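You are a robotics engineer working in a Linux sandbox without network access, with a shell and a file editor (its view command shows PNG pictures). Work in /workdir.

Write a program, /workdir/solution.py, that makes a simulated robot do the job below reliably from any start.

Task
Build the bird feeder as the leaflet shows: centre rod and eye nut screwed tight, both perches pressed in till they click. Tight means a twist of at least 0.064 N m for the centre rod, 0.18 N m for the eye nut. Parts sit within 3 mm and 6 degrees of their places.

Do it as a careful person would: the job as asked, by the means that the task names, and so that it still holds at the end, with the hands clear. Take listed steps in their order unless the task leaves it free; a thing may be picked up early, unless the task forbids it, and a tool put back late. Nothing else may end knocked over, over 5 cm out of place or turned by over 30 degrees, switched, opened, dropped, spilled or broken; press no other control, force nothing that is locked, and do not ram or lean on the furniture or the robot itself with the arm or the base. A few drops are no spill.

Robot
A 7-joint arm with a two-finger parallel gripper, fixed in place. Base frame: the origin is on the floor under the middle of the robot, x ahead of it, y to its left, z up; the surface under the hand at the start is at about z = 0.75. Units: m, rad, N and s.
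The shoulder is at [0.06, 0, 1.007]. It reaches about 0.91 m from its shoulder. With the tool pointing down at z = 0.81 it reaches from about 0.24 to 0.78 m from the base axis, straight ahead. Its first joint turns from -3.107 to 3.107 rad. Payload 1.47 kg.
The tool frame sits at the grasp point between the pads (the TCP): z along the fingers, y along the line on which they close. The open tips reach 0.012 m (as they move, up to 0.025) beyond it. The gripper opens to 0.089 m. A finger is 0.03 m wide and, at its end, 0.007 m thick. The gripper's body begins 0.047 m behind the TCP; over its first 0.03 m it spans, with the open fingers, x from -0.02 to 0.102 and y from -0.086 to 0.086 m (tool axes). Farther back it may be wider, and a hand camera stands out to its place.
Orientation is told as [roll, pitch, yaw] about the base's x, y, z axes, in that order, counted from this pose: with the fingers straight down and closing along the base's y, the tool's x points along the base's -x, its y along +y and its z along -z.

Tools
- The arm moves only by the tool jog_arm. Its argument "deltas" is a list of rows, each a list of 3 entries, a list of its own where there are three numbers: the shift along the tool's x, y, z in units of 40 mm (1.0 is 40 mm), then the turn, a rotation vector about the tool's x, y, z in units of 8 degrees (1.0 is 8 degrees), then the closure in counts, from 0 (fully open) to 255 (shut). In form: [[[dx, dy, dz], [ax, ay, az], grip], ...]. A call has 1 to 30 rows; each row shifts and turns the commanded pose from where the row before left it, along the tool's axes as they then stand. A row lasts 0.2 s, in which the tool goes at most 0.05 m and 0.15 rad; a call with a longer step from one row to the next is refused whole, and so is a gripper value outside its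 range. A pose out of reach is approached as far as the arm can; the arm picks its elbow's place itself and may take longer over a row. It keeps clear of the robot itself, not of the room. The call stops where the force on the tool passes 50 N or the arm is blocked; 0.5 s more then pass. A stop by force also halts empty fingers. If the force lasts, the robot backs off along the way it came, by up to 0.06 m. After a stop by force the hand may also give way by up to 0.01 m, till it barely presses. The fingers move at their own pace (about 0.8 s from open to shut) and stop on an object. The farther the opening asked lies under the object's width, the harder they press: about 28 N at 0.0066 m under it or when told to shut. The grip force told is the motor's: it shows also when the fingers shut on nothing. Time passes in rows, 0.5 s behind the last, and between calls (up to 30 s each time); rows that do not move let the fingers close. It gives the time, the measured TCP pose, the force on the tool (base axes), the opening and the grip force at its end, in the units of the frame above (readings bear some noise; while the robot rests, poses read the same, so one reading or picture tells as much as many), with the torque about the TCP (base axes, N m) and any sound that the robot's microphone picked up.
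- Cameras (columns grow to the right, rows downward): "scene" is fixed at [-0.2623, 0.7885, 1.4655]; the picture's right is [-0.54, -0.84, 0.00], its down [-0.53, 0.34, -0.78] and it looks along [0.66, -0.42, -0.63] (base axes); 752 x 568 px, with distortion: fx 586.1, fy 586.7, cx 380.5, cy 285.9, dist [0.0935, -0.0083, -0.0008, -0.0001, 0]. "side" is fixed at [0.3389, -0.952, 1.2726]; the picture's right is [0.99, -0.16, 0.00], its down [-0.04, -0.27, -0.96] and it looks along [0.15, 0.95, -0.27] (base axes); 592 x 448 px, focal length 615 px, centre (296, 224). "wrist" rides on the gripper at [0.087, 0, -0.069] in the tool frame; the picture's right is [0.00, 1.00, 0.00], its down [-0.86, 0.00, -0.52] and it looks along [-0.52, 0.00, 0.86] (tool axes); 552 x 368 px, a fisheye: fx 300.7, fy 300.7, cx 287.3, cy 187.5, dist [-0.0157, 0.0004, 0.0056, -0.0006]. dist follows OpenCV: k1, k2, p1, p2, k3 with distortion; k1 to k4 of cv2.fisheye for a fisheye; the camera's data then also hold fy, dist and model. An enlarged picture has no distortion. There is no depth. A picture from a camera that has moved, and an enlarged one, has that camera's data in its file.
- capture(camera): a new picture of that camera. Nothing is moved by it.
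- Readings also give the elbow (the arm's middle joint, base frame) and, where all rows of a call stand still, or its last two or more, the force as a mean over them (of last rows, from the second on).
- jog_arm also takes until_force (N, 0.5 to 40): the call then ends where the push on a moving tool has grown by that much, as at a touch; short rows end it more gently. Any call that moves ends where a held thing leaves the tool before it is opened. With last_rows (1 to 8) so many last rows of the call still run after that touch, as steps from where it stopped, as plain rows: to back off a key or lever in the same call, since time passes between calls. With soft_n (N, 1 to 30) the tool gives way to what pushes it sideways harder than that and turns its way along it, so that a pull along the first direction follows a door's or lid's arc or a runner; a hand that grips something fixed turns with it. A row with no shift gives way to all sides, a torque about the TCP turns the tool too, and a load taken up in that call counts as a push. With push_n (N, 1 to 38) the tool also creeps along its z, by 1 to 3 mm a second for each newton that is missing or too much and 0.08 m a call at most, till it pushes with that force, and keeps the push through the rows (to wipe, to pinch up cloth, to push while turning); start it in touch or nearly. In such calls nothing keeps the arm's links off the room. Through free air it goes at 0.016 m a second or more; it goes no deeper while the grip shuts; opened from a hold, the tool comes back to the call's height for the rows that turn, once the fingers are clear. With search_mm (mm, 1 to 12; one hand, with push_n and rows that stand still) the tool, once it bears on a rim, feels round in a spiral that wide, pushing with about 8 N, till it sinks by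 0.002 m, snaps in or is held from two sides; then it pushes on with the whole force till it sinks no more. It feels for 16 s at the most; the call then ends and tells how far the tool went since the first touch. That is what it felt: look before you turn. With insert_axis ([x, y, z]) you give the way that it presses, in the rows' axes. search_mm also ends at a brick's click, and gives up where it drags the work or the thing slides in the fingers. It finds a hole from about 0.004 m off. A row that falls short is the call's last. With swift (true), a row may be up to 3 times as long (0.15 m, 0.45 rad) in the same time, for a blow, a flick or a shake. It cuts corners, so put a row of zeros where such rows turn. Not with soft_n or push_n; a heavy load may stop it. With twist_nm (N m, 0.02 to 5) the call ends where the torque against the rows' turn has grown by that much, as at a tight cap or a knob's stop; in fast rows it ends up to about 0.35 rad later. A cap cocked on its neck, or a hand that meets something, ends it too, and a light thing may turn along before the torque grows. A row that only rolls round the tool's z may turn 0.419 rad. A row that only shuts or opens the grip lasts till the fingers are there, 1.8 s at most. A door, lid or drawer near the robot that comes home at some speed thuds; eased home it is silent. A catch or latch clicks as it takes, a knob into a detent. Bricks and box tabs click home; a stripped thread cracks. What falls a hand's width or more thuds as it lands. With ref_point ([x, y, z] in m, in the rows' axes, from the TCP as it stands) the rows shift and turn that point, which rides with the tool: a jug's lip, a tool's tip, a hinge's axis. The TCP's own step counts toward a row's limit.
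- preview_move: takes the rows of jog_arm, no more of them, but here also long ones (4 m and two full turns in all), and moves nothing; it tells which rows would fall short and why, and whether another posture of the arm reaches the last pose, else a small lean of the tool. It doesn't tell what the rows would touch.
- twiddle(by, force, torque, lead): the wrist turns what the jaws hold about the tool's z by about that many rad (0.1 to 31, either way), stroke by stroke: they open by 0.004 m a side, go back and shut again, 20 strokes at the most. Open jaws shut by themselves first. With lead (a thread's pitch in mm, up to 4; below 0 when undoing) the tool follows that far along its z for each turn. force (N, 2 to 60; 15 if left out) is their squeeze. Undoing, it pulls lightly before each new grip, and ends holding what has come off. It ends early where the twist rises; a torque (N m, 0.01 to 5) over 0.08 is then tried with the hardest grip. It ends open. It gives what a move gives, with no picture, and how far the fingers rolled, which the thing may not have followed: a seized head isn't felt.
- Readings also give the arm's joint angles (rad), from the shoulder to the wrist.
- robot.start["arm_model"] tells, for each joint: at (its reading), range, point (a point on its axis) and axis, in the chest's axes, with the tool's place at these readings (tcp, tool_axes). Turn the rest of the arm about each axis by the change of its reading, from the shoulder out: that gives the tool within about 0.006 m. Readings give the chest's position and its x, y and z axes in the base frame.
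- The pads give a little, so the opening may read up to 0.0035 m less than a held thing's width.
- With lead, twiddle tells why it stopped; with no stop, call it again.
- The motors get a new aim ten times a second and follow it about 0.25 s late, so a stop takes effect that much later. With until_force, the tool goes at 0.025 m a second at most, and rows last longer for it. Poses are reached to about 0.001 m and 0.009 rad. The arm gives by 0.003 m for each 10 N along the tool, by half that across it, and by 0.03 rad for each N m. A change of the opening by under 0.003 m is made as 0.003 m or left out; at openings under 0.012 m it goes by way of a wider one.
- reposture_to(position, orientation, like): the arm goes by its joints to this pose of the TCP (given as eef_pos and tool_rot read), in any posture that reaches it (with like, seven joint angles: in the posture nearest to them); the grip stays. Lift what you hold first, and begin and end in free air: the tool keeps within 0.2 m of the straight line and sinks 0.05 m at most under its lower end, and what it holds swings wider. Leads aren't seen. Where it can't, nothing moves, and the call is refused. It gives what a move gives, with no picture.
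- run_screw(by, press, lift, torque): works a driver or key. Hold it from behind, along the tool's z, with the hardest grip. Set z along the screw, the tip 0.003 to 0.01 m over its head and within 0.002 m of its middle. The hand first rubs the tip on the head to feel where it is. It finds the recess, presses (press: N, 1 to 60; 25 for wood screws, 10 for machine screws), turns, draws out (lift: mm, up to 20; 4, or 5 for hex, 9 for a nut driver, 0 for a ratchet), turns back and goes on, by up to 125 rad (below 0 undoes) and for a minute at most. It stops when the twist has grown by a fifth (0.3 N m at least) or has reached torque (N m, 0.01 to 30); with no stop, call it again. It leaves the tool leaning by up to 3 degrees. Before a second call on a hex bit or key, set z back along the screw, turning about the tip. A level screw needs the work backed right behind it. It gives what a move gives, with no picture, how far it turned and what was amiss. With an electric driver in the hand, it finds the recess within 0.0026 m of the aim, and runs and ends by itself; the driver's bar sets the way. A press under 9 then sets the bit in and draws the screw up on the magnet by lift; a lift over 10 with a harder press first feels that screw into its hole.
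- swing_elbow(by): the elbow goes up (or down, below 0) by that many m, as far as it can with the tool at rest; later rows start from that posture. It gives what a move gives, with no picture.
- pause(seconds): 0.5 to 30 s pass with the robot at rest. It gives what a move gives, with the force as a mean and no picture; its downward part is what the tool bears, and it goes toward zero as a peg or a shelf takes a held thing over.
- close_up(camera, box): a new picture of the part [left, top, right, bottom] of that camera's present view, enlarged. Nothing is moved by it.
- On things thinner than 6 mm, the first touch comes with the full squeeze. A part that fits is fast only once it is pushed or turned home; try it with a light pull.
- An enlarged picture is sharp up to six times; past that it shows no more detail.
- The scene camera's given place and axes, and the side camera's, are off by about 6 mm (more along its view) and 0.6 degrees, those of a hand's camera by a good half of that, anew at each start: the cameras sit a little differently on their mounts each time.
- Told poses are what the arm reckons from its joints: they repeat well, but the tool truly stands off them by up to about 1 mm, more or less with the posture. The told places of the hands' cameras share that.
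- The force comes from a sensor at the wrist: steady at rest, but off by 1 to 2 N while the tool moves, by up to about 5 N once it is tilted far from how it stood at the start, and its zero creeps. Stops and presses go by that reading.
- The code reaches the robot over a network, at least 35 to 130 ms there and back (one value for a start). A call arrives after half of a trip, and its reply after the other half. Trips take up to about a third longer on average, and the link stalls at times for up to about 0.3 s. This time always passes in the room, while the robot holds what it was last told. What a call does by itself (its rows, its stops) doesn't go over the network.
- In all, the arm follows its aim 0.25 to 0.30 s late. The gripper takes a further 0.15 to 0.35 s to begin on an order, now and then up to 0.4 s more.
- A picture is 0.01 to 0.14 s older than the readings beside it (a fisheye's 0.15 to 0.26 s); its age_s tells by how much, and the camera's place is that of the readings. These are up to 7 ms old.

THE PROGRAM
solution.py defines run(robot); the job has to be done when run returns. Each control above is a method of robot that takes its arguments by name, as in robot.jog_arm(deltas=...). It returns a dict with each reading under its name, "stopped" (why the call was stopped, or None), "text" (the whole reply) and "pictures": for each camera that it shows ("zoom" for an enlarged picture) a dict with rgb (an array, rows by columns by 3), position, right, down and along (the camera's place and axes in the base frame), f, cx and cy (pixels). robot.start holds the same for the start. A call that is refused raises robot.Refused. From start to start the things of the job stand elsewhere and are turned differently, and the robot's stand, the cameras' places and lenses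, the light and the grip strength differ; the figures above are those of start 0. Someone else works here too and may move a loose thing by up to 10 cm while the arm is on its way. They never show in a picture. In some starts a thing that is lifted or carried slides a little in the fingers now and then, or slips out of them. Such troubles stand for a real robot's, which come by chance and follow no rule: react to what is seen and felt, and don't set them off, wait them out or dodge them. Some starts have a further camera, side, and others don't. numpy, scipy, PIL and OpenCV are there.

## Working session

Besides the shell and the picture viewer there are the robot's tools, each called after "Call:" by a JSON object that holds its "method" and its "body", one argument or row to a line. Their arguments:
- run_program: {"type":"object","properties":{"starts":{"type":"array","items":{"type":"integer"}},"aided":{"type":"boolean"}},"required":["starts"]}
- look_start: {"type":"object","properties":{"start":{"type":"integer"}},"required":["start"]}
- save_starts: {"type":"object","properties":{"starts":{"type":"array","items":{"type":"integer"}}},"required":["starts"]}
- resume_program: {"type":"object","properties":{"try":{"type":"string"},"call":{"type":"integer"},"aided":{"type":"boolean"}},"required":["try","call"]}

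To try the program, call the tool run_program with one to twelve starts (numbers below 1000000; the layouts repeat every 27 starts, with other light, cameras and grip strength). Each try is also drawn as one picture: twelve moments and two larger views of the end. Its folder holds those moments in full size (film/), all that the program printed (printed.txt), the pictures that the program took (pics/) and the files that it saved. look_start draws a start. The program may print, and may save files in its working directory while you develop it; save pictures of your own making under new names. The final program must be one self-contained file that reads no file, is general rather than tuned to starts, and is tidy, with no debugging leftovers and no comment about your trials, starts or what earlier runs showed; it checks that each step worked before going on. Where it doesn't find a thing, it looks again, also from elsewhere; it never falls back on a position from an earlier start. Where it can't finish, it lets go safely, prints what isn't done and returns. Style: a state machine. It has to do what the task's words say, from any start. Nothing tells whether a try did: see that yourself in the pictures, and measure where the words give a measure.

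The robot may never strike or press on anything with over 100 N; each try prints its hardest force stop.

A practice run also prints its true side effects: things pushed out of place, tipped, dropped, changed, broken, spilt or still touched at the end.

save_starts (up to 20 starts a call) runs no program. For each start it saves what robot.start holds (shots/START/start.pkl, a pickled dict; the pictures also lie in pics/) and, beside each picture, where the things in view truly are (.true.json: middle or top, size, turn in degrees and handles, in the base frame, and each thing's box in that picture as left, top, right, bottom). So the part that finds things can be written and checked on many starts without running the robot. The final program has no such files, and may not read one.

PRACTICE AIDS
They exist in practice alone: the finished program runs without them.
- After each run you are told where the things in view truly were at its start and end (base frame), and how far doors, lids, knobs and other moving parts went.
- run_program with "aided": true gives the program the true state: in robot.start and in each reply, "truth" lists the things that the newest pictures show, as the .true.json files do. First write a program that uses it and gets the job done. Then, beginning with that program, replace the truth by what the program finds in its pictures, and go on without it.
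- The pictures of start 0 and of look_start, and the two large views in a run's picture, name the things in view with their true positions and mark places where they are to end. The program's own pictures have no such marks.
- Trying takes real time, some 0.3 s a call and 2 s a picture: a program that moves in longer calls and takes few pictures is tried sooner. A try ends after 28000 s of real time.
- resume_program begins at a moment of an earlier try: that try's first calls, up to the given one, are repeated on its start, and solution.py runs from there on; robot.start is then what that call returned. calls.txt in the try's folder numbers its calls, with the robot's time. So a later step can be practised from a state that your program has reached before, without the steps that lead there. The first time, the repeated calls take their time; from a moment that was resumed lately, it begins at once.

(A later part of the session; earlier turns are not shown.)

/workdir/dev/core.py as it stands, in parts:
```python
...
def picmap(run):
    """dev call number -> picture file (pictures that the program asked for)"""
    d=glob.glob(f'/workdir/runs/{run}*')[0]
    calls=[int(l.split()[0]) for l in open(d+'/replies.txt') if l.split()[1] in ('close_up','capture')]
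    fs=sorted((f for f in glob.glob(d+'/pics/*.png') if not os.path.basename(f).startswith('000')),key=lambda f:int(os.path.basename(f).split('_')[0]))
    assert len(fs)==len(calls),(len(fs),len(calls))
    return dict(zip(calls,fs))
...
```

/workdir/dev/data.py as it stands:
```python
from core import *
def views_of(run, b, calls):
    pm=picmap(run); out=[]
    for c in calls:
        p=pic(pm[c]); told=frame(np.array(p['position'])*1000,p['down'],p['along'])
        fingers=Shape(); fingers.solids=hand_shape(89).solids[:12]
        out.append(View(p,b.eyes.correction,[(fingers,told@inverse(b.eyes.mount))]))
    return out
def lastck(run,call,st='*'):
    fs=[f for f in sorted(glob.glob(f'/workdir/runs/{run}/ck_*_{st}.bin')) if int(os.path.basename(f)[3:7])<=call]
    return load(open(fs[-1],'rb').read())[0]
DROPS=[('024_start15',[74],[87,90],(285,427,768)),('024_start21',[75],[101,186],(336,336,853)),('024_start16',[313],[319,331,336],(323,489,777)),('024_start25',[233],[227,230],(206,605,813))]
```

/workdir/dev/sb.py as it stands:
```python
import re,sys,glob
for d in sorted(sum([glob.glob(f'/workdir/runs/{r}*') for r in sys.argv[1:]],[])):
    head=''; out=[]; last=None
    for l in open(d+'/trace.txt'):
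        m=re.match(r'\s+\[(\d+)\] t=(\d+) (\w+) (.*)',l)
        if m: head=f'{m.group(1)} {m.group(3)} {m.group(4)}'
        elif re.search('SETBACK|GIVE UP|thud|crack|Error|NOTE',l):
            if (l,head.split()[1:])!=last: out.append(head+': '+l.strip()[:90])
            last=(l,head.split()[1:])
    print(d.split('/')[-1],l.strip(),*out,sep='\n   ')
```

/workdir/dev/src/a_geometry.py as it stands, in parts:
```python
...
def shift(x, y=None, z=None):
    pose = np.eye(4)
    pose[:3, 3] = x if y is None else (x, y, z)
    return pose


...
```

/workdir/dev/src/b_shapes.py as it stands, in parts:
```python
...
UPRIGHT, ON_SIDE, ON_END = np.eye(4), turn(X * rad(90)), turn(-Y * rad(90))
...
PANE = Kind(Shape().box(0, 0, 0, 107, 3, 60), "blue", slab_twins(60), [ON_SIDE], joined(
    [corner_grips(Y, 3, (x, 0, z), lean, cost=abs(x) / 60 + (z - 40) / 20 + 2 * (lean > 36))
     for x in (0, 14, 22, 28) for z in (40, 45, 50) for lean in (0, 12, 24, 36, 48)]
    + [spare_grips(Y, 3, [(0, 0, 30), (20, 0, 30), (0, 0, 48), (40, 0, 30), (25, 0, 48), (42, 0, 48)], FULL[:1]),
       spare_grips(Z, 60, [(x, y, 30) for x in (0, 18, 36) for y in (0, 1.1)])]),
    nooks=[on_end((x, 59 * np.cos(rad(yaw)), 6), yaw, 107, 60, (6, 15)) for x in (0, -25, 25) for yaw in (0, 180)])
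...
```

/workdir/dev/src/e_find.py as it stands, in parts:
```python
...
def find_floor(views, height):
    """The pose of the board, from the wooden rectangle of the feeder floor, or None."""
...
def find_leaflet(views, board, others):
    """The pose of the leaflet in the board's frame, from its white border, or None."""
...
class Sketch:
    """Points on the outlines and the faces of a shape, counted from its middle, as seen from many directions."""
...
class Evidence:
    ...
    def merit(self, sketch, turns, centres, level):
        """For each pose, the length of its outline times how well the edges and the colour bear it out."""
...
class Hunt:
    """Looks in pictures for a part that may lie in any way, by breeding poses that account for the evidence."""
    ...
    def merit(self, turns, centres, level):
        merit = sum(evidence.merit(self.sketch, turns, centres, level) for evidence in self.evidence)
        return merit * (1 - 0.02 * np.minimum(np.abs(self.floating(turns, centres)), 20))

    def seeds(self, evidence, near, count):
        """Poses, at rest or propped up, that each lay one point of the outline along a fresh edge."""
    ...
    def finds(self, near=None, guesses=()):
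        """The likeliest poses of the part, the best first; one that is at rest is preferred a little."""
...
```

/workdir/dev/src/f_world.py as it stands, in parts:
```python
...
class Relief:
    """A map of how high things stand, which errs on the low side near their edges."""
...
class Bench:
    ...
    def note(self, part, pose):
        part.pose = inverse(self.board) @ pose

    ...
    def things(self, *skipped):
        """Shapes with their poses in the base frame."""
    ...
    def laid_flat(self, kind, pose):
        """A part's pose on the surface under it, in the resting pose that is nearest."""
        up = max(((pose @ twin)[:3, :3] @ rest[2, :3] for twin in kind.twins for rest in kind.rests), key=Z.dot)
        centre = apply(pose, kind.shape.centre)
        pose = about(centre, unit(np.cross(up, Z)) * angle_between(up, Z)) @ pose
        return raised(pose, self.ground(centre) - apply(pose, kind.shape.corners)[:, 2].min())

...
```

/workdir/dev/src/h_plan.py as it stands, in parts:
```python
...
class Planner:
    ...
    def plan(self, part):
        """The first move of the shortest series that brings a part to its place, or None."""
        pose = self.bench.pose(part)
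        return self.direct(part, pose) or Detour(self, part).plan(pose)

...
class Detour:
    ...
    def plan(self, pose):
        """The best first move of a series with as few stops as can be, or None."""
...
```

Call:
{"method": "run_program", "body": {
  "starts": [15,22,23,9,16,21,25,26,0,1,2,3],
  "aided": true
}}

```text
start 15: the program ran to its end; ended at 1632 s after 960 calls; force stops 0; side effects: none; picture: runs/026_start15/film.png
truly, at the start (base frame, m): seed wedge middle [0.081, 0.585, 0.779], turned 131.0 degrees; gable wall middle [0.159, 0.548, 0.82], turned -45.0 degrees; clear pane middle [0.253, 0.585, 0.796], turned -45.0 degrees; trough board middle [0.52, 0.011, 0.78], turned -45.0 degrees; seed cup middle [0.605, 0.303, 0.778], turned 124.0 degrees; gable wall middle [0.216, 0.491, 0.82], turned 135.0 degrees; clear pane middle [0.281, 0.614, 0.796], turned -45.0 degrees; trough board middle [0.548, 0.039, 0.78], turned -45.0 degrees; seed cup middle [0.437, 0.13, 0.778], turned -42.0 degrees; feeder roof middle [0.689, 0.213, 0.784], turned 138.0 degrees; centre rod middle [0.205, 0.368, 0.835], turned -45.0 degrees; perch middle [0.59, 0.067, 0.775], turned -45.0 degrees; perch middle [0.616, 0.093, 0.775], turned -45.0 degrees; eye nut middle [0.436, 0.525, 0.76], turned -127.0 degrees; feeder floor middle [0.403, 0.318, 0.778], turned -45.0 degrees; feeder project board middle [0.4, 0.315, 0.764], turned -45.0 degrees
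truly, at the end (base frame, m): seed wedge middle [0.402, 0.318, 0.786], turned -45.0 degrees; gable wall middle [0.362, 0.358, 0.822], turned -45.0 degrees; clear pane middle [0.427, 0.342, 0.824], turned 135.0 degrees; trough board middle [0.36, 0.276, 0.782], turned -45.0 degrees; seed cup middle [0.468, 0.251, 0.784], turned -45.0 degrees; gable wall middle [0.442, 0.278, 0.822], turned 135.0 degrees; clear pane middle [0.377, 0.295, 0.824], turned -45.0 degrees; trough board middle [0.444, 0.359, 0.782], turned -45.0 degrees; seed cup middle [0.336, 0.384, 0.784], turned -48.0 degrees; feeder roof middle [0.402, 0.318, 0.872], turned 135.0 degrees; centre rod middle [0.402, 0.318, 0.842], turned -45.0 degrees; perch middle [0.342, 0.259, 0.793], turned -45.0 degrees; perch middle [0.461, 0.377, 0.793], turned -45.0 degrees; eye nut middle [0.402, 0.318, 0.925], turned -115.0 degrees; feeder floor middle [0.402, 0.318, 0.778], turned -45.0 degrees; feeder project board middle [0.399, 0.315, 0.764], turned -45.0 degrees
The bird feeder is built.

start 22: the program did not end by itself; ended at 60 s after 41 calls; force stops 0; side effects: none; picture: runs/026_start22/film.png
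truly, at the start (base frame, m): seed wedge middle [0.032, 0.452, 0.78], turned 132.0 degrees; gable wall middle [0.159, 0.548, 0.82], turned -45.0 degrees; clear pane middle [0.253, 0.585, 0.796], turned -45.0 degrees; trough board middle [0.52, 0.011, 0.78], turned -45.0 degrees; seed cup middle [0.576, 0.366, 0.778], turned -121.0 degrees; gable wall middle [0.216, 0.491, 0.82], turned 135.0 degrees; clear pane middle [0.281, 0.614, 0.796], turned -45.0 degrees; trough board middle [0.548, 0.039, 0.78], turned -45.0 degrees; seed cup middle [0.503, -0.07, 0.766], turned -44.0 degrees; feeder roof middle [0.721, 0.214, 0.79], turned 43.0 degrees; centre rod middle [0.205, 0.368, 0.835], turned -45.0 degrees; perch middle [0.59, 0.067, 0.775], turned -45.0 degrees; perch middle [0.616, 0.093, 0.775], turned -45.0 degrees; eye nut middle [0.126, 0.335, 0.761], turned -169.0 degrees; feeder floor middle [0.403, 0.318, 0.778], turned -45.0 degrees; feeder project board middle [0.4, 0.315, 0.764], turned -45.0 degrees
truly, at the end (base frame, m): seed wedge middle [0.032, 0.452, 0.78], turned 132.0 degrees; gable wall middle [0.159, 0.548, 0.82], turned -45.0 degrees; clear pane middle [0.253, 0.585, 0.796], turned -45.0 degrees; trough board middle [0.52, 0.011, 0.78], turned -45.0 degrees; seed cup middle [0.576, 0.366, 0.778], turned -121.0 degrees; gable wall middle [0.216, 0.491, 0.82], turned 135.0 degrees; clear pane middle [0.281, 0.614, 0.796], turned -45.0 degrees; trough board middle [0.548, 0.039, 0.78], turned -45.0 degrees; seed cup middle [0.503, -0.07, 0.766], turned -44.0 degrees; feeder roof middle [0.721, 0.214, 0.79], turned 43.0 degrees; centre rod middle [0.205, 0.368, 0.835], turned -45.0 degrees; perch middle [0.59, 0.067, 0.775], turned -45.0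 degrees; perch middle [0.616, 0.093, 0.775], turned -45.0 degrees; eye nut middle [0.126, 0.335, 0.761], turned -169.0 degrees; feeder floor middle [0.403, 0.318, 0.778], turned -45.0 degrees; feeder project board middle [0.4, 0.315, 0.764], turned -45.0 degrees

start 23: the program ran to its end; ended at 1241 s after 665 calls; force stops 0; side effects: none; picture: runs/026_start23/film.png
truly, at the start (base frame, m): seed wedge middle [0.221, 0.303, 0.78], turned -59.0 degrees; gable wall middle [0.124, 0.583, 0.82], turned -45.0 degrees; clear pane middle [0.218, 0.621, 0.796], turned -45.0 degrees; trough board middle [0.484, 0.046, 0.78], turned -45.0 degrees; seed cup middle [0.267, 0.192, 0.771], turned 69.0 degrees; gable wall middle [0.18, 0.527, 0.82], turned 135.0 degrees; clear pane middle [0.246, 0.649, 0.796], turned -45.0 degrees; trough board middle [0.513, 0.074, 0.78], turned -45.0 degrees; seed cup middle [0.578, -0.005, 0.778], turned -95.0 degrees; feeder roof middle [0.668, 0.213, 0.79], turned 36.0 degrees; centre rod middle [0.17, 0.403, 0.835], turned -45.0 degrees; perch middle [0.555, 0.103, 0.775], turned -45.0 degrees; perch middle [0.581, 0.128, 0.775], turned -45.0 degrees; eye nut middle [0.431, 0.482, 0.769], turned 150.0 degrees; feeder floor middle [0.368, 0.354, 0.778], turned -45.0 degrees; feeder project board middle [0.364, 0.35, 0.764], turned -45.0 degrees
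truly, at the end (base frame, m): seed wedge middle [0.477, 0.334, 0.786], turned 131.0 degrees; gable wall middle [0.44, 0.376, 0.822], turned -49.0 degrees; clear pane middle [0.503, 0.356, 0.824], turned -48.0 degrees; trough board middle [0.571, 0.02, 0.78], turned -49.0 degrees; seed cup middle [0.276, 0.194, 0.766], turned 60.0 degrees; gable wall middle [0.514, 0.292, 0.822], turned 131.0 degrees; clear pane middle [0.451, 0.312, 0.824], turned -48.0 degrees; trough board middle [0.521, 0.373, 0.782], turned -49.0 degrees; seed cup middle [0.66, -0.037, 0.778], turned -99.0 degrees; feeder roof middle [0.766, 0.174, 0.79], turned 32.0 degrees; centre rod middle [0.477, 0.334, 0.842], turned -49.0 degrees; perch middle [0.646, 0.072, 0.775], turned -49.0 degrees; perch middle [0.673, 0.096, 0.775], turned -49.0 degrees; eye nut middle [0.548, 0.458, 0.769], turned 147.0 degrees; feeder floor middle [0.477, 0.334, 0.778], turned -49.0 degrees; feeder project board middle [0.473, 0.332, 0.764], turned -49.0 degrees
Stopped at the first trough board: it does not come to its place.
Not done: first trough board, second trough board, first seed cup, second seed cup, first perch, second perch, roof, eye nut.

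start 9: the program did not end by itself; ended at 58 s after 42 calls; force stops 0; side effects: none; picture: runs/026_start9/film.png
truly, at the start (base frame, m): seed wedge middle [0.182, 0.395, 0.78], turned -60.0 degrees; gable wall middle [0.088, 0.689, 0.82], turned -45.0 degrees; clear pane middle [0.182, 0.727, 0.796], turned -45.0 degrees; trough board middle [0.449, 0.152, 0.78], turned -45.0 degrees; seed cup middle [0.221, 0.283, 0.766], turned -40.0 degrees; gable wall middle [0.145, 0.633, 0.82], turned 135.0 degrees; clear pane middle [0.211, 0.755, 0.796], turned -45.0 degrees; trough board middle [0.477, 0.18, 0.78], turned -45.0 degrees; seed cup middle [0.513, 0.403, 0.778], turned 56.0 degrees; feeder roof middle [0.672, 0.344, 0.784], turned -55.0 degrees; centre rod middle [0.134, 0.509, 0.835], turned -45.0 degrees; perch middle [0.52, 0.209, 0.775], turned -45.0 degrees; perch middle [0.545, 0.234, 0.775], turned -45.0 degrees; eye nut middle [0.081, 0.503, 0.769], turned -62.0 degrees; feeder floor middle [0.332, 0.46, 0.778], turned -45.0 degrees; feeder project board middle [0.329, 0.456, 0.764], turned -45.0 degrees
truly, at the end (base frame, m): seed wedge middle [0.182, 0.395, 0.78], turned -60.0 degrees; gable wall middle [0.088, 0.689, 0.82], turned -45.0 degrees; clear pane middle [0.182, 0.727, 0.796], turned -45.0 degrees; trough board middle [0.449, 0.152, 0.78], turned -45.0 degrees; seed cup middle [0.221, 0.283, 0.766], turned -40.0 degrees; gable wall middle [0.145, 0.633, 0.82], turned 135.0 degrees; clear pane middle [0.211, 0.755, 0.796], turned -45.0 degrees; trough board middle [0.477, 0.18, 0.78], turned -45.0 degrees; seed cup middle [0.513, 0.403, 0.778], turned 56.0 degrees; feeder roof middle [0.672, 0.344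, 0.784], turned -55.0 degrees; centre rod middle [0.134, 0.509, 0.835], turned -45.0 degrees; perch middle [0.52, 0.209, 0.775], turned -45.0 degrees; perch middle [0.545, 0.234, 0.775], turned -45.0 degrees; eye nut middle [0.081, 0.503, 0.769], turned -62.0 degrees; feeder floor middle [0.332, 0.46, 0.778], turned -45.0 degrees; feeder project board middle [0.329, 0.456, 0.764], turned -45.0 degrees

start 16: the program ran to its end; ended at 1356 s after 814 calls; force stops 0; side effects: none; picture: runs/026_start16/film.png
truly, at the start (base frame, m): seed wedge middle [0.075, 0.522, 0.78], turned 154.0 degrees; gable wall middle [0.159, 0.619, 0.82], turned -45.0 degrees; clear pane middle [0.253, 0.656, 0.796], turned -45.0 degrees; trough board middle [0.52, 0.081, 0.78], turned -45.0 degrees; seed cup middle [0.334, 0.272, 0.778], turned 108.0 degrees; gable wall middle [0.216, 0.562, 0.82], turned 135.0 degrees; clear pane middle [0.281, 0.684, 0.796], turned -45.0 degrees; trough board middle [0.548, 0.11, 0.78], turned -45.0 degrees; seed cup middle [0.421, 0.141, 0.778], turned -69.0 degrees; feeder roof middle [0.719, 0.218, 0.79], turned 43.0 degrees; centre rod middle [0.205, 0.438, 0.835], turned -45.0 degrees; perch middle [0.59, 0.138, 0.775], turned -45.0 degrees; perch middle [0.616, 0.163, 0.775], turned -45.0 degrees; eye nut middle [0.398, 0.603, 0.769], turned 25.0 degrees; feeder floor middle [0.403, 0.389, 0.778], turned -45.0 degrees; feeder project board middle [0.4, 0.385, 0.764], turned -45.0 degrees
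truly, at the end (base frame, m): seed wedge middle [0.402, 0.39, 0.786], turned 135.0 degrees; gable wall middle [0.363, 0.429, 0.822], turned -45.0 degrees; clear pane middle [0.426, 0.414, 0.824], turned 135.0 degrees; trough board middle [0.36, 0.348, 0.782], turned 135.0 degrees; seed cup middle [0.336, 0.456, 0.784], turned -168.0 degrees; gable wall middle [0.442, 0.35, 0.822], turned 135.0 degrees; clear pane middle [0.378, 0.366, 0.824], turned 135.0 degrees; trough board middle [0.444, 0.431, 0.782], turned -45.0 degrees; seed cup middle [0.468, 0.324, 0.784], turned 7.0 degrees; feeder roof middle [0.402, 0.39, 0.872], turned -45.0 degrees; centre rod middle [0.402, 0.39, 0.842], turned -46.0 degrees; perch middle [0.343, 0.33, 0.793], turned 135.0 degrees; perch middle [0.462, 0.449, 0.793], turned 135.0 degrees; eye nut middle [0.402, 0.39, 0.925], turned -98.0 degrees; feeder floor middle [0.402, 0.389, 0.778], turned -45.0 degrees; feeder project board middle [0.399, 0.385, 0.764], turned -45.0 degrees
The bird feeder is built.

start 21: the program did not end by itself; ended at 65 s after 44 calls; force stops 0; side effects: none; picture: runs/026_start21/film.png
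truly, at the start (base frame, m): seed wedge middle [0.067, 0.483, 0.78], turned 76.0 degrees; gable wall middle [0.159, 0.548, 0.82], turned -45.0 degrees; clear pane middle [0.253, 0.585, 0.796], turned -45.0 degrees; trough board middle [0.52, 0.011, 0.78], turned -45.0 degrees; seed cup middle [0.62, 0.22, 0.778], turned 138.0 degrees; gable wall middle [0.216, 0.491, 0.82], turned 135.0 degrees; clear pane middle [0.281, 0.614, 0.796], turned -45.0 degrees; trough board middle [0.548, 0.039, 0.78], turned -45.0 degrees; seed cup middle [0.353, 0.185, 0.778], turned -136.0 degrees; feeder roof middle [0.735, 0.131, 0.79], turned 123.0 degrees; centre rod middle [0.205, 0.368, 0.835], turned -45.0 degrees; perch middle [0.59, 0.067, 0.775], turned -45.0 degrees; perch middle [0.616, 0.093, 0.775], turned -45.0 degrees; eye nut middle [0.194, 0.663, 0.769], turned 106.0 degrees; feeder floor middle [0.403, 0.318, 0.778], turned -45.0 degrees; feeder project board middle [0.4, 0.315, 0.764], turned -45.0 degrees
truly, at the end (base frame, m): seed wedge middle [0.067, 0.483, 0.78], turned 76.0 degrees; gable wall middle [0.159, 0.548, 0.82], turned -45.0 degrees; clear pane middle [0.253, 0.585, 0.796], turned -45.0 degrees; trough board middle [0.52, 0.011, 0.78], turned -45.0 degrees; seed cup middle [0.62, 0.22, 0.778], turned 138.0 degrees; gable wall middle [0.216, 0.491, 0.82], turned 135.0 degrees; clear pane middle [0.281, 0.614, 0.796], turned -45.0 degrees; trough board middle [0.548, 0.039, 0.78], turned -45.0 degrees; seed cup middle [0.353, 0.185, 0.778], turned -136.0 degrees; feeder roof middle [0.735, 0.131, 0.79], turned 123.0 degrees; centre rod middle [0.205, 0.368, 0.835], turned -45.0 degrees; perch middle [0.59, 0.067, 0.775], turned -45.0 degrees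; perch middle [0.616, 0.093, 0.775], turned -45.0 degrees; eye nut middle [0.194, 0.663, 0.769], turned 106.0 degrees; feeder floor middle [0.403, 0.318, 0.778], turned -45.0 degrees; feeder project board middle [0.4, 0.315, 0.764], turned -45.0 degrees

start 25: the program ran to its end; ended at 2334 s after 1421 calls; force stops 0; side effects: none; picture: runs/026_start25/film.png
truly, at the start (base frame, m): seed wedge middle [0.03, 0.536, 0.78], turned 159.0 degrees; gable wall middle [0.159, 0.619, 0.82], turned -45.0 degrees; clear pane middle [0.253, 0.656, 0.796], turned -45.0 degrees; trough board middle [0.52, 0.081, 0.78], turned -45.0 degrees; seed cup middle [0.416, 0.171, 0.778], turned 13.0 degrees; gable wall middle [0.216, 0.562, 0.82], turned 135.0 degrees; clear pane middle [0.281, 0.684, 0.796], turned -45.0 degrees; trough board middle [0.548, 0.11, 0.78], turned -45.0 degrees; seed cup middle [0.589, 0.428, 0.778], turned 48.0 degrees; feeder roof middle [0.64, 0.296, 0.79], turned -30.0 degrees; centre rod middle [0.205, 0.438, 0.835], turned -45.0 degrees; perch middle [0.59, 0.138, 0.775], turned -45.0 degrees; perch middle [0.616, 0.163, 0.775], turned -45.0 degrees; eye nut middle [0.061, 0.608, 0.769], turned -116.0 degrees; feeder floor middle [0.403, 0.389, 0.778], turned -45.0 degrees; feeder project board middle [0.4, 0.385, 0.764], turned -45.0 degrees
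truly, at the end (base frame, m): seed wedge middle [0.398, 0.384, 0.791], turned 134.0 degrees; gable wall middle [0.361, 0.426, 0.827], turned -46.0 degrees; clear pane middle [0.424, 0.409, 0.827], turned -46.0 degrees; trough board middle [0.353, 0.334, 0.798], turned -47.0 degrees; seed cup middle [0.335, 0.453, 0.793], turned -126.0 degrees; gable wall middle [0.438, 0.345, 0.827], turned 134.0 degrees; clear pane middle [0.375, 0.362, 0.83], turned 134.0 degrees; trough board middle [0.44, 0.425, 0.784], turned -46.0 degrees; seed cup middle [0.464, 0.317, 0.789], turned 87.0 degrees; feeder roof middle [0.401, 0.387, 0.877], turned -46.0 degrees; centre rod middle [0.4, 0.386, 0.846], turned -46.0 degrees; perch middle [0.338, 0.326, 0.801], turned -46.0 degrees; perch middle [0.459, 0.443, 0.793], turned -46.0 degrees; eye nut middle [0.403, 0.389, 0.929], turned -53.0 degrees; feeder floor middle [0.398, 0.384, 0.783], turned -46.0 degrees; feeder project board middle [0.4, 0.385, 0.764], turned -45.0 degrees
Stopped at the eye nut: it does not come to its place.
Not done: eye nut.

start 26: the program ran to its end; ended at 2320 s after 1293 calls; force stops 0; side effects: none; picture: runs/026_start26/film.png
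truly, at the start (base frame, m): seed wedge middle [0.144, 0.443, 0.78], turned 59.0 degrees; gable wall middle [0.23, 0.548, 0.82], turned -45.0 degrees; clear pane middle [0.324, 0.585, 0.796], turned -45.0 degrees; trough board middle [0.59, 0.011, 0.78], turned -45.0 degrees; seed cup middle [0.367, 0.194, 0.778], turned 78.0 degrees; gable wall middle [0.286, 0.491, 0.82], turned 135.0 degrees; clear pane middle [0.352, 0.614, 0.796], turned -45.0 degrees; trough board middle [0.619, 0.039, 0.78], turned -45.0 degrees; seed cup middle [0.53, 0.486, 0.778], turned 144.0 degrees; feeder roof middle [0.756, 0.17, 0.79], turned 49.0 degrees; centre rod middle [0.276, 0.368, 0.835], turned -45.0 degrees; perch middle [0.661, 0.067, 0.775], turned -45.0 degrees; perch middle [0.687, 0.093, 0.775], turned -45.0 degrees; eye nut middle [0.423, 0.537, 0.769], turned 82.0 degrees
truly, at the end (base frame, m): seed wedge middle [0.473, 0.317, 0.786], turned 135.0 degrees; gable wall middle [0.433, 0.357, 0.822], turned -45.0 degrees; clear pane middle [0.498, 0.34, 0.823], turned -45.0 degrees; trough board middle [0.431, 0.276, 0.782], turned -46.0 degrees; seed cup middle [0.408, 0.384, 0.784], turned 54.0 degrees; gable wall middle [0.513, 0.276, 0.822], turned 135.0 degrees; clear pane middle [0.45, 0.293, 0.823], turned 135.0 degrees; trough board middle [0.515, 0.358, 0.782], turned 134.0 degrees; seed cup middle [0.539, 0.25, 0.784], turned -90.0 degrees; feeder roof middle [0.472, 0.317, 0.872], turned -45.0 degrees; centre rod middle [0.473, 0.317, 0.842], turned 89.0 degrees; perch middle [0.412, 0.26, 0.792], turned 135.0 degrees; perch middle [0.533, 0.376, 0.793], turned 135.0 degrees; eye nut middle [0.473, 0.317, 0.925], turned -99.0 degrees; feeder floor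 middle [0.473, 0.317, 0.778], turned -45.0 degrees; feeder project board middle [0.47, 0.314, 0.764], turned -45.0 degrees
The bird feeder is built.

start 0: the program ran to its end; ended at 1693 s after 1038 calls; force stops 0; side effects: none; picture: runs/026_start0/film.png
truly, at the start (base frame, m): seed wedge middle [0.185, 0.66, 0.78], turned -163.0 degrees; gable wall middle [0.23, 0.619, 0.82], turned -45.0 degrees; clear pane middle [0.324, 0.656, 0.796], turned -45.0 degrees; trough board middle [0.59, 0.081, 0.78], turned -45.0 degrees; seed cup middle [0.56, 0.256, 0.778], turned 34.0 degrees; gable wall middle [0.286, 0.562, 0.82], turned 135.0 degrees; clear pane middle [0.352, 0.684, 0.796], turned -45.0 degrees; trough board middle [0.619, 0.11, 0.78], turned -45.0 degrees; seed cup middle [0.503, 0.565, 0.778], turned 60.0 degrees; feeder roof middle [0.776, 0.214, 0.79], turned 148.0 degrees; centre rod middle [0.276, 0.438, 0.835], turned -45.0 degrees; perch middle [0.661, 0.138, 0.775], turned -45.0 degrees; perch middle [0.687, 0.163, 0.775], turned -45.0 degrees; eye nut middle [0.215, 0.424, 0.769], turned -27.0 degrees; feeder floor middle [0.474, 0.389, 0.778], turned -45.0 degrees; feeder project board middle [0.47, 0.385, 0.764], turned -45.0 degrees
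truly, at the end (base frame, m): seed wedge middle [0.473, 0.389, 0.786], turned 135.0 degrees; gable wall middle [0.433, 0.429, 0.822], turned -45.0 degrees; clear pane middle [0.496, 0.413, 0.824], turned 135.0 degrees; trough board middle [0.431, 0.347, 0.782], turned -45.0 degrees; seed cup middle [0.406, 0.456, 0.784], turned -131.0 degrees; gable wall middle [0.513, 0.349, 0.822], turned 135.0 degrees; clear pane middle [0.448, 0.366, 0.824], turned 135.0 degrees; trough board middle [0.514, 0.43, 0.782], turned -45.0 degrees; seed cup middle [0.538, 0.322, 0.784], turned 103.0 degrees; feeder roof middle [0.472, 0.39, 0.872], turned 135.0 degrees; centre rod middle [0.473, 0.389, 0.842], turned 123.0 degrees; perch middle [0.413, 0.33, 0.793], turned -45.0 degrees; perch middle [0.532, 0.448, 0.793], turned 135.0 degrees; eye nut middle [0.473, 0.389, 0.925], turned 87.0 degrees; feeder floor middle [0.473, 0.389, 0.778], turned -45.0 degrees; feeder project board middle [0.47, 0.385, 0.764], turned -45.0 degrees
The bird feeder is built.

start 1: the program did not end by itself; ended at 66 s after 44 calls; force stops 0; side effects: none; picture: runs/026_start1/film.png
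truly, at the start (base frame, m): seed wedge middle [0.374, 0.527, 0.78], turned -133.0 degrees; gable wall middle [0.159, 0.548, 0.82], turned -45.0 degrees; clear pane middle [0.253, 0.585, 0.796], turned -45.0 degrees; trough board middle [0.52, 0.011, 0.78], turned -45.0 degrees; seed cup middle [0.299, 0.228, 0.778], turned -150.0 degrees; gable wall middle [0.216, 0.491, 0.82], turned 135.0 degrees; clear pane middle [0.281, 0.614, 0.796], turned -45.0 degrees; trough board middle [0.548, 0.039, 0.78], turned -45.0 degrees; seed cup middle [0.631, 0.374, 0.767], turned -45.0 degrees; feeder roof middle [0.655, 0.189, 0.79], turned -45.0 degrees; centre rod middle [0.205, 0.368, 0.835], turned -45.0 degrees; perch middle [0.59, 0.067, 0.775], turned -45.0 degrees; perch middle [0.616, 0.093, 0.775], turned -45.0 degrees; eye nut middle [0.351, 0.186, 0.771], turned 160.0 degrees
truly, at the end (base frame, m): seed wedge middle [0.374, 0.527, 0.78], turned -133.0 degrees; gable wall middle [0.159, 0.548, 0.82], turned -45.0 degrees; clear pane middle [0.253, 0.585, 0.796], turned -45.0 degrees; trough board middle [0.52, 0.011, 0.78], turned -45.0 degrees; seed cup middle [0.299, 0.228, 0.778], turned -150.0 degrees; gable wall middle [0.216, 0.491, 0.82], turned 135.0 degrees; clear pane middle [0.281, 0.614, 0.796], turned -45.0 degrees; trough board middle [0.548, 0.039, 0.78], turned -45.0 degrees; seed cup middle [0.631, 0.374, 0.767], turned -45.0 degrees; feeder roof middle [0.655, 0.189, 0.79], turned -45.0 degrees; centre rod middle [0.205, 0.368, 0.835], turned -45.0 degrees; perch middle [0.59, 0.067, 0.775], turned -45.0 degrees; perch middle [0.616, 0.093, 0.775], turned -45.0 degrees; eye nut middle [0.349, 0.188, 0.77], turned 160.0 degrees; feeder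 floor middle [0.403, 0.318, 0.778], turned -45.0 degrees; feeder project board middle [0.4, 0.315, 0.764], turned -45.0 degrees

start 2: the program ran to its end; ended at 1641 s after 832 calls; force stops 3, the hardest at 50 N; side effects: none; picture: runs/026_start2/film.png
truly, at the start (base frame, m): seed wedge middle [0.057, 0.665, 0.78], turned -140.0 degrees; gable wall middle [0.088, 0.619, 0.82], turned -45.0 degrees; clear pane middle [0.182, 0.656, 0.796], turned -45.0 degrees; trough board middle [0.449, 0.081, 0.78], turned -45.0 degrees; seed cup middle [0.322, 0.195, 0.778], turned -165.0 degrees; gable wall middle [0.145, 0.562, 0.82], turned 135.0 degrees; clear pane middle [0.211, 0.684, 0.796], turned -45.0 degrees; trough board middle [0.477, 0.11, 0.78], turned -45.0 degrees; seed cup middle [0.502, 0.506, 0.766], turned 139.0 degrees; feeder roof middle [0.649, 0.266, 0.79], turned 51.0 degrees; centre rod middle [0.134, 0.438, 0.835], turned -45.0 degrees; perch middle [0.52, 0.138, 0.775], turned -45.0 degrees; perch middle [0.545, 0.163, 0.775], turned -45.0 degrees; eye nut middle [0.525, 0.441, 0.758], turned 55.0 degrees; feeder floor middle [0.332, 0.389, 0.778], turned -45.0 degrees; feeder project board middle [0.329, 0.385, 0.764], turned -45.0 degrees
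truly, at the end (base frame, m): seed wedge middle [0.333, 0.389, 0.786], turned 134.0 degrees; gable wall middle [0.294, 0.429, 0.822], turned -45.0 degrees; clear pane middle [0.357, 0.414, 0.824], turned -45.0 degrees; trough board middle [0.449, 0.081, 0.78], turned -45.0 degrees; seed cup middle [0.323, 0.195, 0.778], turned -165.0 degrees; gable wall middle [0.373, 0.349, 0.822], turned 134.0 degrees; clear pane middle [0.309, 0.365, 0.824], turned -46.0 degrees; trough board middle [0.061, 0.494, 0.765], turned -1.0 degrees; seed cup middle [0.502, 0.506, 0.766], turned 139.0 degrees; feeder roof middle [0.649, 0.266, 0.79], turned 51.0 degrees; centre rod middle [0.333, 0.389, 0.842], turned -35.0 degrees; perch middle [0.52, 0.138, 0.775], turned -45.0 degrees; perch middle [0.545, 0.163, 0.775], turned -45.0 degrees; eye nut middle [0.526, 0.442, 0.758], turned 56.0 degrees; feeder floor middle [0.333, 0.389, 0.778], turned -45.0 degrees; feeder project board middle [0.329, 0.385, 0.764], turned -45.0 degrees
Stopped at the first trough board: it has moved.
Not done: first trough board, second trough board, first seed cup, second seed cup, first perch, second perch, roof, eye nut.

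start 3: the program ran to its end; ended at 1636 s after 872 calls; force stops 0; side effects: none; picture: runs/026_start3/film.png
truly, at the start (base frame, m): seed wedge middle [0.24, 0.325, 0.78], turned -43.0 degrees; gable wall middle [0.088, 0.689, 0.82], turned -45.0 degrees; clear pane middle [0.182, 0.727, 0.796], turned -45.0 degrees; trough board middle [0.449, 0.152, 0.78], turned -45.0 degrees; seed cup middle [0.332, 0.227, 0.778], turned -138.0 degrees; gable wall middle [0.145, 0.633, 0.82], turned 135.0 degrees; clear pane middle [0.211, 0.755, 0.796], turned -45.0 degrees; trough board middle [0.477, 0.18, 0.78], turned -45.0 degrees; seed cup middle [0.385, 0.284, 0.778], turned -45.0 degrees; feeder roof middle [0.585, 0.33, 0.79], turned -45.0 degrees; centre rod middle [0.134, 0.509, 0.835], turned -45.0 degrees; perch middle [0.52, 0.209, 0.775], turned -45.0 degrees; perch middle [0.545, 0.234, 0.775], turned -45.0 degrees; eye nut middle [-0.05, 0.619, 0.769], turned -67.0 degrees; feeder floor middle [0.332, 0.46, 0.778], turned -45.0 degrees; feeder project board middle [0.329, 0.456, 0.764], turned -45.0 degrees
truly, at the end (base frame, m): seed wedge middle [0.333, 0.459, 0.786], turned -45.0 degrees; gable wall middle [0.293, 0.499, 0.822], turned -45.0 degrees; clear pane middle [0.358, 0.483, 0.824], turned -45.0 degrees; trough board middle [0.291, 0.418, 0.782], turned 135.0 degrees; seed cup middle [0.267, 0.525, 0.784], turned 39.0 degrees; gable wall middle [0.372, 0.419, 0.822], turned 135.0 degrees; clear pane middle [0.309, 0.435, 0.824], turned -45.0 degrees; trough board middle [0.375, 0.501, 0.782], turned 135.0 degrees; seed cup middle [0.399, 0.391, 0.784], turned -3.0 degrees; feeder roof middle [0.333, 0.459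, 0.872], turned 135.0 degrees; centre rod middle [0.333, 0.459, 0.842], turned -168.0 degrees; perch middle [0.273, 0.4, 0.793], turned -45.0 degrees; perch middle [0.392, 0.518, 0.793], turned -45.0 degrees; eye nut middle [0.333, 0.459, 0.925], turned 86.0 degrees; feeder floor middle [0.333, 0.459, 0.778], turned -45.0 degrees; feeder project board middle [0.329, 0.456, 0.764], turned -45.0 degrees
The bird feeder is built.
```

```bash
cd /workdir/dev; python sb.py 026 | cut -c1-170 | head -150; for r in 22 9; do tail -5 /workdir/runs/026_start$r/trace.txt; cat /workdir/runs/026_start$r/printed.txt | tail -5; ls /workdir/runs/026_start$r; tail -2 /workdir/runs/026_start$r/calls.txt; done
```

```text
026_start0
   end 1692.90
   67 measure centre rod: heard: thud
   67 measure centre rod: SETBACK it slipped out of the fingers
   70 search centre rod: SETBACK there is no free way
   72 locate centre rod: SETBACK there is no free way
   74 locate centre rod: SETBACK it has moved
   443 slide_in second pane: SETBACK it does not go in
   513 check first trough board: SETBACK it does not sit in its place
   539 drag first trough board: SETBACK the fingers can't get at it
   547 drag first trough board: NOTE drag [22.24 81.    0.14] [-0. -0. -1.]
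   554 locate first trough board: SETBACK it has moved
   859 carry eye nut: SETBACK it slipped out of the fingers
026_start1
   find roof [655.66 189.16 790.8 ] 2823.10 1.32 0.93
026_start15
   end 1631.30
   323 check first pane: SETBACK it does not sit in its place
   819 carry eye nut: SETBACK it slipped out of the fingers
026_start16
   end 1355.70
026_start2
   end 1640.80
   403 check first trough board: SETBACK it does not sit in its place
   429 drag first trough board: NOTE drag [-22.2   81.01  -0.01] [-0.17 -0.3  -0.94]
   436 locate first trough board: SETBACK it has moved
   458 drag first trough board: NOTE drag [-48.47  82.86   0.05] [-0.09 -0.33 -0.94]
   465 locate first trough board: SETBACK it has moved
   508 tilt_in first trough board: SETBACK it does not go in
   514 measure first trough board: NOTE mended False [-260. -125.    0.]
   540 drag first trough board: NOTE drag [50.64 51.18 -0.14] [ 0.  0. -1.]
   547 locate first trough board: SETBACK it has moved
   567 drag first trough board: NOTE drag [42.2  42.65 -0.11] [ 0.  0. -1.]
   574 locate first trough board: SETBACK it has moved
   594 drag first trough board: NOTE drag [50.64 51.18 -0.14] [ 0.  0. -1.]
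   601 locate first trough board: SETBACK it has moved
   622 drag first trough board: NOTE drag [42.2  42.65 -0.11] [ 0.  0. -1.]
   628 locate first trough board: SETBACK it has moved
   651 drag first trough board: NOTE drag [50.64 51.18 -0.14] [ 0.  0. -1.]
   660 locate first trough board: SETBACK it has moved
   680 drag first trough board: NOTE drag [51.8  30.27 -0.13] [ 0. -0. -1.]
   686 locate first trough board: SETBACK it has moved
   707 drag first trough board: NOTE drag [42.2  42.65 -0.11] [ 0.  0. -1.]
   713 locate first trough board: SETBACK it has moved
   733 drag first trough board: NOTE drag [59.08 59.71 -0.16] [ 0.  0. -1.]
   740 locate first trough board: SETBACK it has moved
   761 drag first trough board: NOTE drag [51.8  30.27 -0.13] [ 0. -0. -1.]
   767 locate first trough board: SETBACK it has moved
   787 drag first trough board: NOTE drag [42.2  42.65 -0.11] [ 0.  0. -1.]
   793 locate first trough board: SETBACK it has moved
   815 drag first trough board: NOTE drag [42.2  42.65 -0.11] [ 0.  0. -1.]
   821 locate first trough board: SETBACK it has moved
   830 give_up first trough board: GIVE UP
026_start21
   find seed wedge [ 68.08 483.6  782.59] 558.79 1.39 0.92
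026_start22
   leaflet [  2.33 201.11  -6.95]
026_start23
   end 1241.00
   327 measure second pane: NOTE mended True [ -0.04 -34.21  31.96]
   389 check first trough board: SETBACK it does not sit in its place
   414 drag first trough board: NOTE drag [135.04  78.1    0.13] [ 0.  0. -1.]
   435 take first trough board: SETBACK the fingers met something
   663 take first trough board: SETBACK it does not come to its place
   663 give_up first trough board: GIVE UP
026_start25
   end 2334.00
   0 calibrate : SETBACK the floor is not seen well enough
   835 check eye nut: SETBACK it does not sit in its place
   1419 take eye nut: SETBACK it does not come to its place
   1419 give_up eye nut: GIVE UP
026_start26
   end 2319.70
   68 carry centre rod: SETBACK it slipped out of the fingers
   337 lift first gable wall: NOTE put back
   372 measure first gable wall: NOTE mended True [54.78 -0.67  5.44]
   436 tilt_in second gable wall: SETBACK it does not go in
   444 measure second gable wall: NOTE mended True [-56.56   0.68   6.14]
   606 lift first trough board: NOTE put back
   641 tilt_in first trough board: SETBACK it does not go in
   986 lift second perch: NOTE put back
   1103 carry eye nut: SETBACK it slipped out of the fingers
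026_start3
   end 1635.70
   51 take centre rod: SETBACK it has moved
026_start9
   leaflet [-60.52 212.38  -7.5 ]
    [20] t=34 survey 
    racks [0.66, 0.48]
    room scene 0.97 532.73 [-6.37  2.32 -1.59  0.12  0.07  0.04]
    room side 0.96 346.79 [ 2.43 -4.98 -4.96  0.16  0.3  -0.07]
    leaflet [  2.33 201.11  -6.95]
calls.txt
ck_0000_calibrate.bin
ck_0000_find_board.bin
ck_0015_touch_floor.bin
ck_0020_survey.bin
film
film.png
pics
printed.txt
replies.txt
solution.py
trace.txt
40 59.5 s capture
41 59.6 s capture
    [22] t=37 survey 
    racks [0.61, 0.45]
    room scene 0.98 63.00 [-8.04 -4.89 10.99  0.19  0.17  0.83]
    room side 0.93 315.55 [ 1.41 -1.03  5.55  0.4  -0.    0.11]
    leaflet [-60.52 212.38  -7.5 ]
calls.txt
ck_0000_calibrate.bin
ck_0000_find_board.bin
ck_0017_touch_floor.bin
ck_0022_survey.bin
film
film.png
pics
printed.txt
replies.txt
solution.py
trace.txt
41 57.4 s capture
42 57.5 s capture
```

```bash
cd /workdir/dev; free -m; cat /sys/fs/cgroup/memory.max /sys/fs/cgroup/memory.events 2>/dev/null; dmesg 2>/dev/null | grep -i -E "oom|killed" | tail -5; cat > t29.py <<'EOF'
from data import *
import resource,tracemalloc
rss=lambda: resource.getrusage(resource.RUSAGE_SELF).ru_maxrss//1024
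print('start',rss())
run='026_start15'; b=lastck(run,110,'choose'); pm=picmap(run); vs=views_of(run,b,sorted(pm)[5:9]); print('views',rss(),vs[0].size)
tracemalloc.start()
def pk(tag):
    c,p=tracemalloc.get_traced_memory(); print(tag,c>>20,p>>20,rss()); tracemalloc.reset_peak()
for part in [b.bench.parts[12],b.bench.parts[13],b.bench.parts[0]]:
    Sketch(part.shape); pk('sketch')
    Relief(b.bench.board,b.bench.things(part)); pk('relief')
    h=Hunt(part,vs,b.bench); pk('hunt')
    s=h.seeds(h.evidence[0],None,20000); pk('seeds'); h.evidence[0].merit(h.sketch,*s,0); pk('merit')
    h.finds(); pk('finds'); del h
find_leaflet(vs,b.bench.board,b.bench.things()); pk('leaflet')
find_floor(b.views,762); pk('floor')
part=b.bench.parts[4]; part.pose=b.bench.laid_flat(PANE,b.bench.board@shift(-200,-120,0)@ON_SIDE); b.bench.note(part,part.pose); b.planner.plan(part); pk('plan')
EOF
python t29.py
```

```text
               total        used        free      shared  buff/cache   available
Mem:            3984         366        2857          13        1002        3618
Swap:              0           0           0
start 108
views 207 [552 552]
sketch 0 1 207
relief 0 22 225
hunt 172 188 398
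seeds 173 324 549
merit 173 296 549
finds 173 328 555
sketch 2 173 555
relief 2 24 555
hunt 174 190 555
seeds 174 327 580
merit 174 296 580
finds 174 329 580
sketch 3 174 580
relief 3 24 580
hunt 174 191 580
seeds 174 327 580
merit 174 296 580
finds 174 329 580
leaflet 3 211 580
floor 3 28 580
plan 5 64 580
```

```bash
cd /workdir/dev; for r in 0 2 23; do echo == $r; sed -n '/locate first trough/,$p' /workdir/runs/026_start$r/trace.txt | head -36 | cut -c1-170; done
```

```text
== 0
    [478] t=762 locate first trough board
    seen at 0.76 0.86 [-0.15  3.21  0.45  6.25  0.49 -0.11]
    moved [-1.4  -2.8   0.1   0.   -0.01 -0.23] TRUE [ 0.6  0.1 -0.1] tilt 0/0
    [486] t=781 take first trough board
    plan 2.07 True False 6 [70.    0.   15.47] [-0.34  0.   -0.94] 0.00 [ 0. -0.  1.] [0. 0. 1.]
    hover 0.93 [ 1.62  0.58 -0.2   0.   -0.    0.28]
    gap 6.10 [0.02 0.52 1.02] [ 0.01 -0.19  0.26 -0.03  0.19 -0.26] None
    [492] t=793 lift first trough board
    in hand 0.77 0.80 276.00 [ 0.05 -0.1  -0.19] [ 2.51 -0.    1.58  0.    0.    0.  ] TRUE [ 0.8 -0.8 -1. ] tilt 0/0
    [497] t=796 carry first trough board
    [501] t=804 line_up first trough board
    floor 0.93 139.00 [-0.13  1.35 -0.18 -0.02  0.   -0.  ]
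    in hand 0.95 0.95 110.00 [ 0.01 -0.02 -0.08] [-2.   -0.    2.25  0.    0.81 -0.  ] TRUE [ 1.   0.3 -1.2] tilt 0/0
    [506] t=805 tilt_in first trough board
    stage 7.75 [  3.27  -1.01   8.06 -11.97  -2.09   0.39] [0.9 1.6 1.1] 6.10 
    stage 6.23 [  0.56  -0.26   6.58 -12.5   -2.17   0.18] [-1.9 -3.1  1.3] 6.10 
    stage 2.64 [-0.73  1.07  2.64 -0.17 -0.02  0.27] [-0.7 -0.6  0.1] 6.10 
    down -0.39 [-0.34  0.4  -0.39 -0.01 -0.08  0.27] [0.7 1.9 0.6] 6.10 
    [511] t=813 release first trough board
    [513] t=816 check first trough board
    floor 0.93 169.90 [ 0.37 -0.86  0.08  0.01  0.02 -0.01]
    check 3 0.78 188.00 [ 1.05  1.19  0.03  6.91  0.03 -0.01] TRUE [ 1.1 -0.3  0.1] tilt 0/0
    check 4 0.77 325.00 [ 0.13  1.5  -0.08  8.49  0.21 -0.14] TRUE [ 1.1 -0.3  0.1] tilt 0/0
    check 5 0.75 472.00 [-0.15  1.73  0.56  8.05  0.54 -0.3 ] TRUE [ 1.1 -0.3  0.1] tilt 0/0
    check 6 0.78 575.00 [ 0.36  1.6   0.32  7.85  0.21 -0.17] TRUE [ 1.1 -0.3  0.1] tilt 0/0
    SETBACK it does not sit in its place
    [531] t=836 recover first trough board
    [533] t=840 locate first trough board
    seen at 0.78 0.81 [ 0.05  1.6   0.38  3.09 -0.14  0.07]
    moved [-0.79  2.05  0.97  3.09 -0.15  0.05] TRUE [ 1.5 -3.1 -1.4] tilt 0/11
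    [539] t=851 take first trough board
    [539] t=851 drag first trough board
    SETBACK the fingers can't get at it
    [539] t=851 recover first trough board
    [541] t=860 locate first trough board
    seen at 0.74 0.79 [-0.02  3.38  0.5   7.09  0.1  -0.05]
== 2
    [355] t=584 locate first trough board
    seen at 0.69 0.84 [ 2.3   3.28 -0.41  7.06  0.4  -0.39]
    moved [ 1.34  2.25 -0.63  7.06  0.43 -0.26] TRUE [-2.8 -1.7  0.3] tilt 0/7
    [362] t=601 take first trough board
    plan 2.21 True False 6 [70.    0.   15.47] [-0.34  0.   -0.94] 0.00 [ 0.01 -0.12  0.99] [0. 0. 1.]
    hover 0.85 [-1.39  2.01 -0.13 -0.   -0.01  0.52]
    gap 6.40 [-1.25 -2.55  1.78] [ 0.22  1.37  0.8  -0.05 -0.04  0.08] None
    [368] t=614 lift first trough board
    in hand 0.86 0.86 234.00 [ 0.    0.08 -0.01] [-5.92 -0.    7.55 -0.    1.14 -0.  ] TRUE [-2.4 -1.4 -0. ] tilt 6/7
    [373] t=617 carry first trough board
    [376] t=628 line_up first trough board
    floor 0.97 83.00 [ 0.72 -0.52  0.01 -0.   -0.    0.  ]
    in hand 0.85 0.89 113.00 [ 0.03 -0.02 -0.18] [-4.05 -0.    2.19 -0.    1.45  0.  ] TRUE [ 2.7  0.1 -0.2] tilt 2/0
    [381] t=629 measure first trough board
    in hand 0.78 0.85 408.87 [ 0.07 -0.01 -0.39] [-2.88 -0.   -0.94  0.    0.11  0.  ] TRUE [1.  2.3 0.6] tilt 31/31
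    [387] t=637 carry first trough board
    [391] t=645 line_up first trough board
    floor 0.92 90.00 [-0.46  0.28  0.01  0.   -0.    0.01]
    in hand 0.90 0.92 111.00 [ 0.01  0.01 -0.02] [-2.06 -0.    3.19 -0.    1.66  0.  ] TRUE [-0.1 -0.6  0.6] tilt 1/0
    [396] t=646 tilt_in first trough board
    stage 8.26 [ -2.64  -1.64   8.58 -11.95   2.12   0.07] [ 0.4 -1.5  3.3] 6.00 
    stage 5.60 [  0.58  -0.15   5.92 -12.16   2.14   0.04] [-2.4 -1.7  1.1] 6.00 
    stage 3.04 [ 0.87  0.91  3.04  0.36  0.05 -0.05] [-1.4  0.5  0.8] 6.00 
    down -0.34 [ 0.77  0.47 -0.34  0.47 -0.01 -0.2 ] [0.5 0.  1.5] 6.00 
    [401] t=653 release first trough board
    [403] t=656 check first trough board
    floor 0.92 201.73 [ 0.5   0.56 -0.25  0.02  0.01 -0.03]
    check 3 0.79 214.00 [ 0.01  1.47  0.06  5.48  0.25 -0.1 ] TRUE [ 0.4 -0.3 -0. ] tilt 0/0
    check 4 0.78 351.00 [-0.46  1.63  0.02  6.13  0.18 -0.13] TRUE [ 0.4 -0.3 -0. ] tilt 0/0
    check 5 0.77 496.00 [-0.31  1.62 -0.05  6.4   0.09 -0.03] TRUE [ 0.4 -0.3 -0. ] tilt 0/0
    check 6 0.78 622.00 [-0.32  1.48 -0.17  6.09 -0.05  0.06] TRUE [ 0.4 -0.3 -0. ] tilt 0/0
    SETBACK it does not sit in its place
    [421] t=680 recover first trough board
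    [423] t=683 locate first trough board
    seen at 0.81 0.80 [ 0.01  1.13  0.12  2.34 -0.05  0.03]
    moved [-0.26  0.65 -0.24  2.34 -0.05 -0.03] TRUE [ 1.  -1.9  0.4] tilt 0/8
== 23
    [356] t=594 locate first trough board
    seen at 0.69 0.85 [-0.11  3.81  0.97  7.21  0.42 -0.32]
    moved [-0.33  3.39  0.81  7.21  0.41 -0.36] TRUE [ 1.2 -1.3  0.3] tilt 0/7
    [364] t=613 take first trough board
    plan 2.14 True False 6 [70.    0.   15.47] [-0.34  0.   -0.94] 0.00 [ 0.01 -0.13  0.99] [ 0. -0.  1.]
    hover 0.85 [-0.05 -0.01 -0.16 -0.01 -0.02  0.56]
    gap 6.40 [-0.59 -1.12  0.88] [ 0.49  0.7  -0.06 -0.18  0.04 -0.15] None
    [370] t=625 lift first trough board
    in hand 0.93 0.93 97.00 [0.02 0.03 0.03] [ 7.42  0.    0.58  0.   -0.9   0.  ] TRUE [ 0.8 -0.1 -0.3] tilt 4/7
    [374] t=628 carry first trough board
    [378] t=637 line_up first trough board
    floor 0.94 92.00 [-0.28 -0.35 -0.04 -0.   -0.   -0.04]
    in hand 0.96 0.98 88.00 [ 0.02 -0.03 -0.04] [ 1.93 -0.   -1.86 -0.    1.42  0.  ] TRUE [ 0.5 -1.2 -0.1] tilt 3/0
    [382] t=638 tilt_in first trough board
    stage 7.67 [  3.69  -1.68   7.99 -12.06  -1.74  -0.03] [-0.5 -0.4  0.9] 6.10 
    stage 6.08 [ -0.41   0.92   6.4  -12.32  -1.86  -0.14] [-1.2 -2.1  0.6] 6.10 
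    stage 3.13 [-0.47  0.79  3.13 -0.21  0.1   0.07] [ 1.2 -0.6  0.1] 6.10 
    down -0.02 [-0.33  0.41 -0.03 -0.1   0.22  0.11] [0.7 0.9 0.6] 6.10 
    [387] t=645 release first trough board
    [389] t=648 check first trough board
    floor 0.95 171.62 [ 0.42 -0.09 -0.02  0.01  0.   -0.04]
    check 2 0.86 169.00 [ 0.11  1.22 -0.18  5.48 -0.08  0.06] TRUE [-0.1  0.4 -0.1] tilt 0/0
    check 3 0.83 305.00 [-0.11  1.12 -0.39  5.32  0.05 -0.12] TRUE [-0.1  0.4 -0.1] tilt 0/0
    check 4 0.80 453.00 [ 0.15  1.53  0.05  5.48 -0.08 -0.01] TRUE [-0.1  0.4 -0.1] tilt 0/0
    check 5 0.81 572.00 [-0.23  1.5   0.02  5.44 -0.   -0.06] TRUE [-0.1  0.4 -0.1] tilt 0/0
    SETBACK it does not sit in its place
    [406] t=670 recover first trough board
    [408] t=674 locate first trough board
    seen at 0.79 0.79 [-1.06  1.55  0.21  3.15 -0.    0.01]
    moved [-1.35  1.34 -0.19  3.15 -0.01  0.  ] TRUE [ 1.5 -1.7  0. ] tilt 0/9
    [414] t=685 take first trough board
    [414] t=685 drag first trough board
    NOTE drag [135.04  78.1    0.13] [ 0.  0. -1.]
    [423] t=722 locate first trough board
    close [(504, 0.77, 0.59), (408, 0.71, 0.52), (391, 0.64, 0.55)]
    moved [-20.95 -17.47   1.51 -14.18  -0.36  -3.66] TRUE [-92.  -62.9   1. ] tilt 0/5
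```

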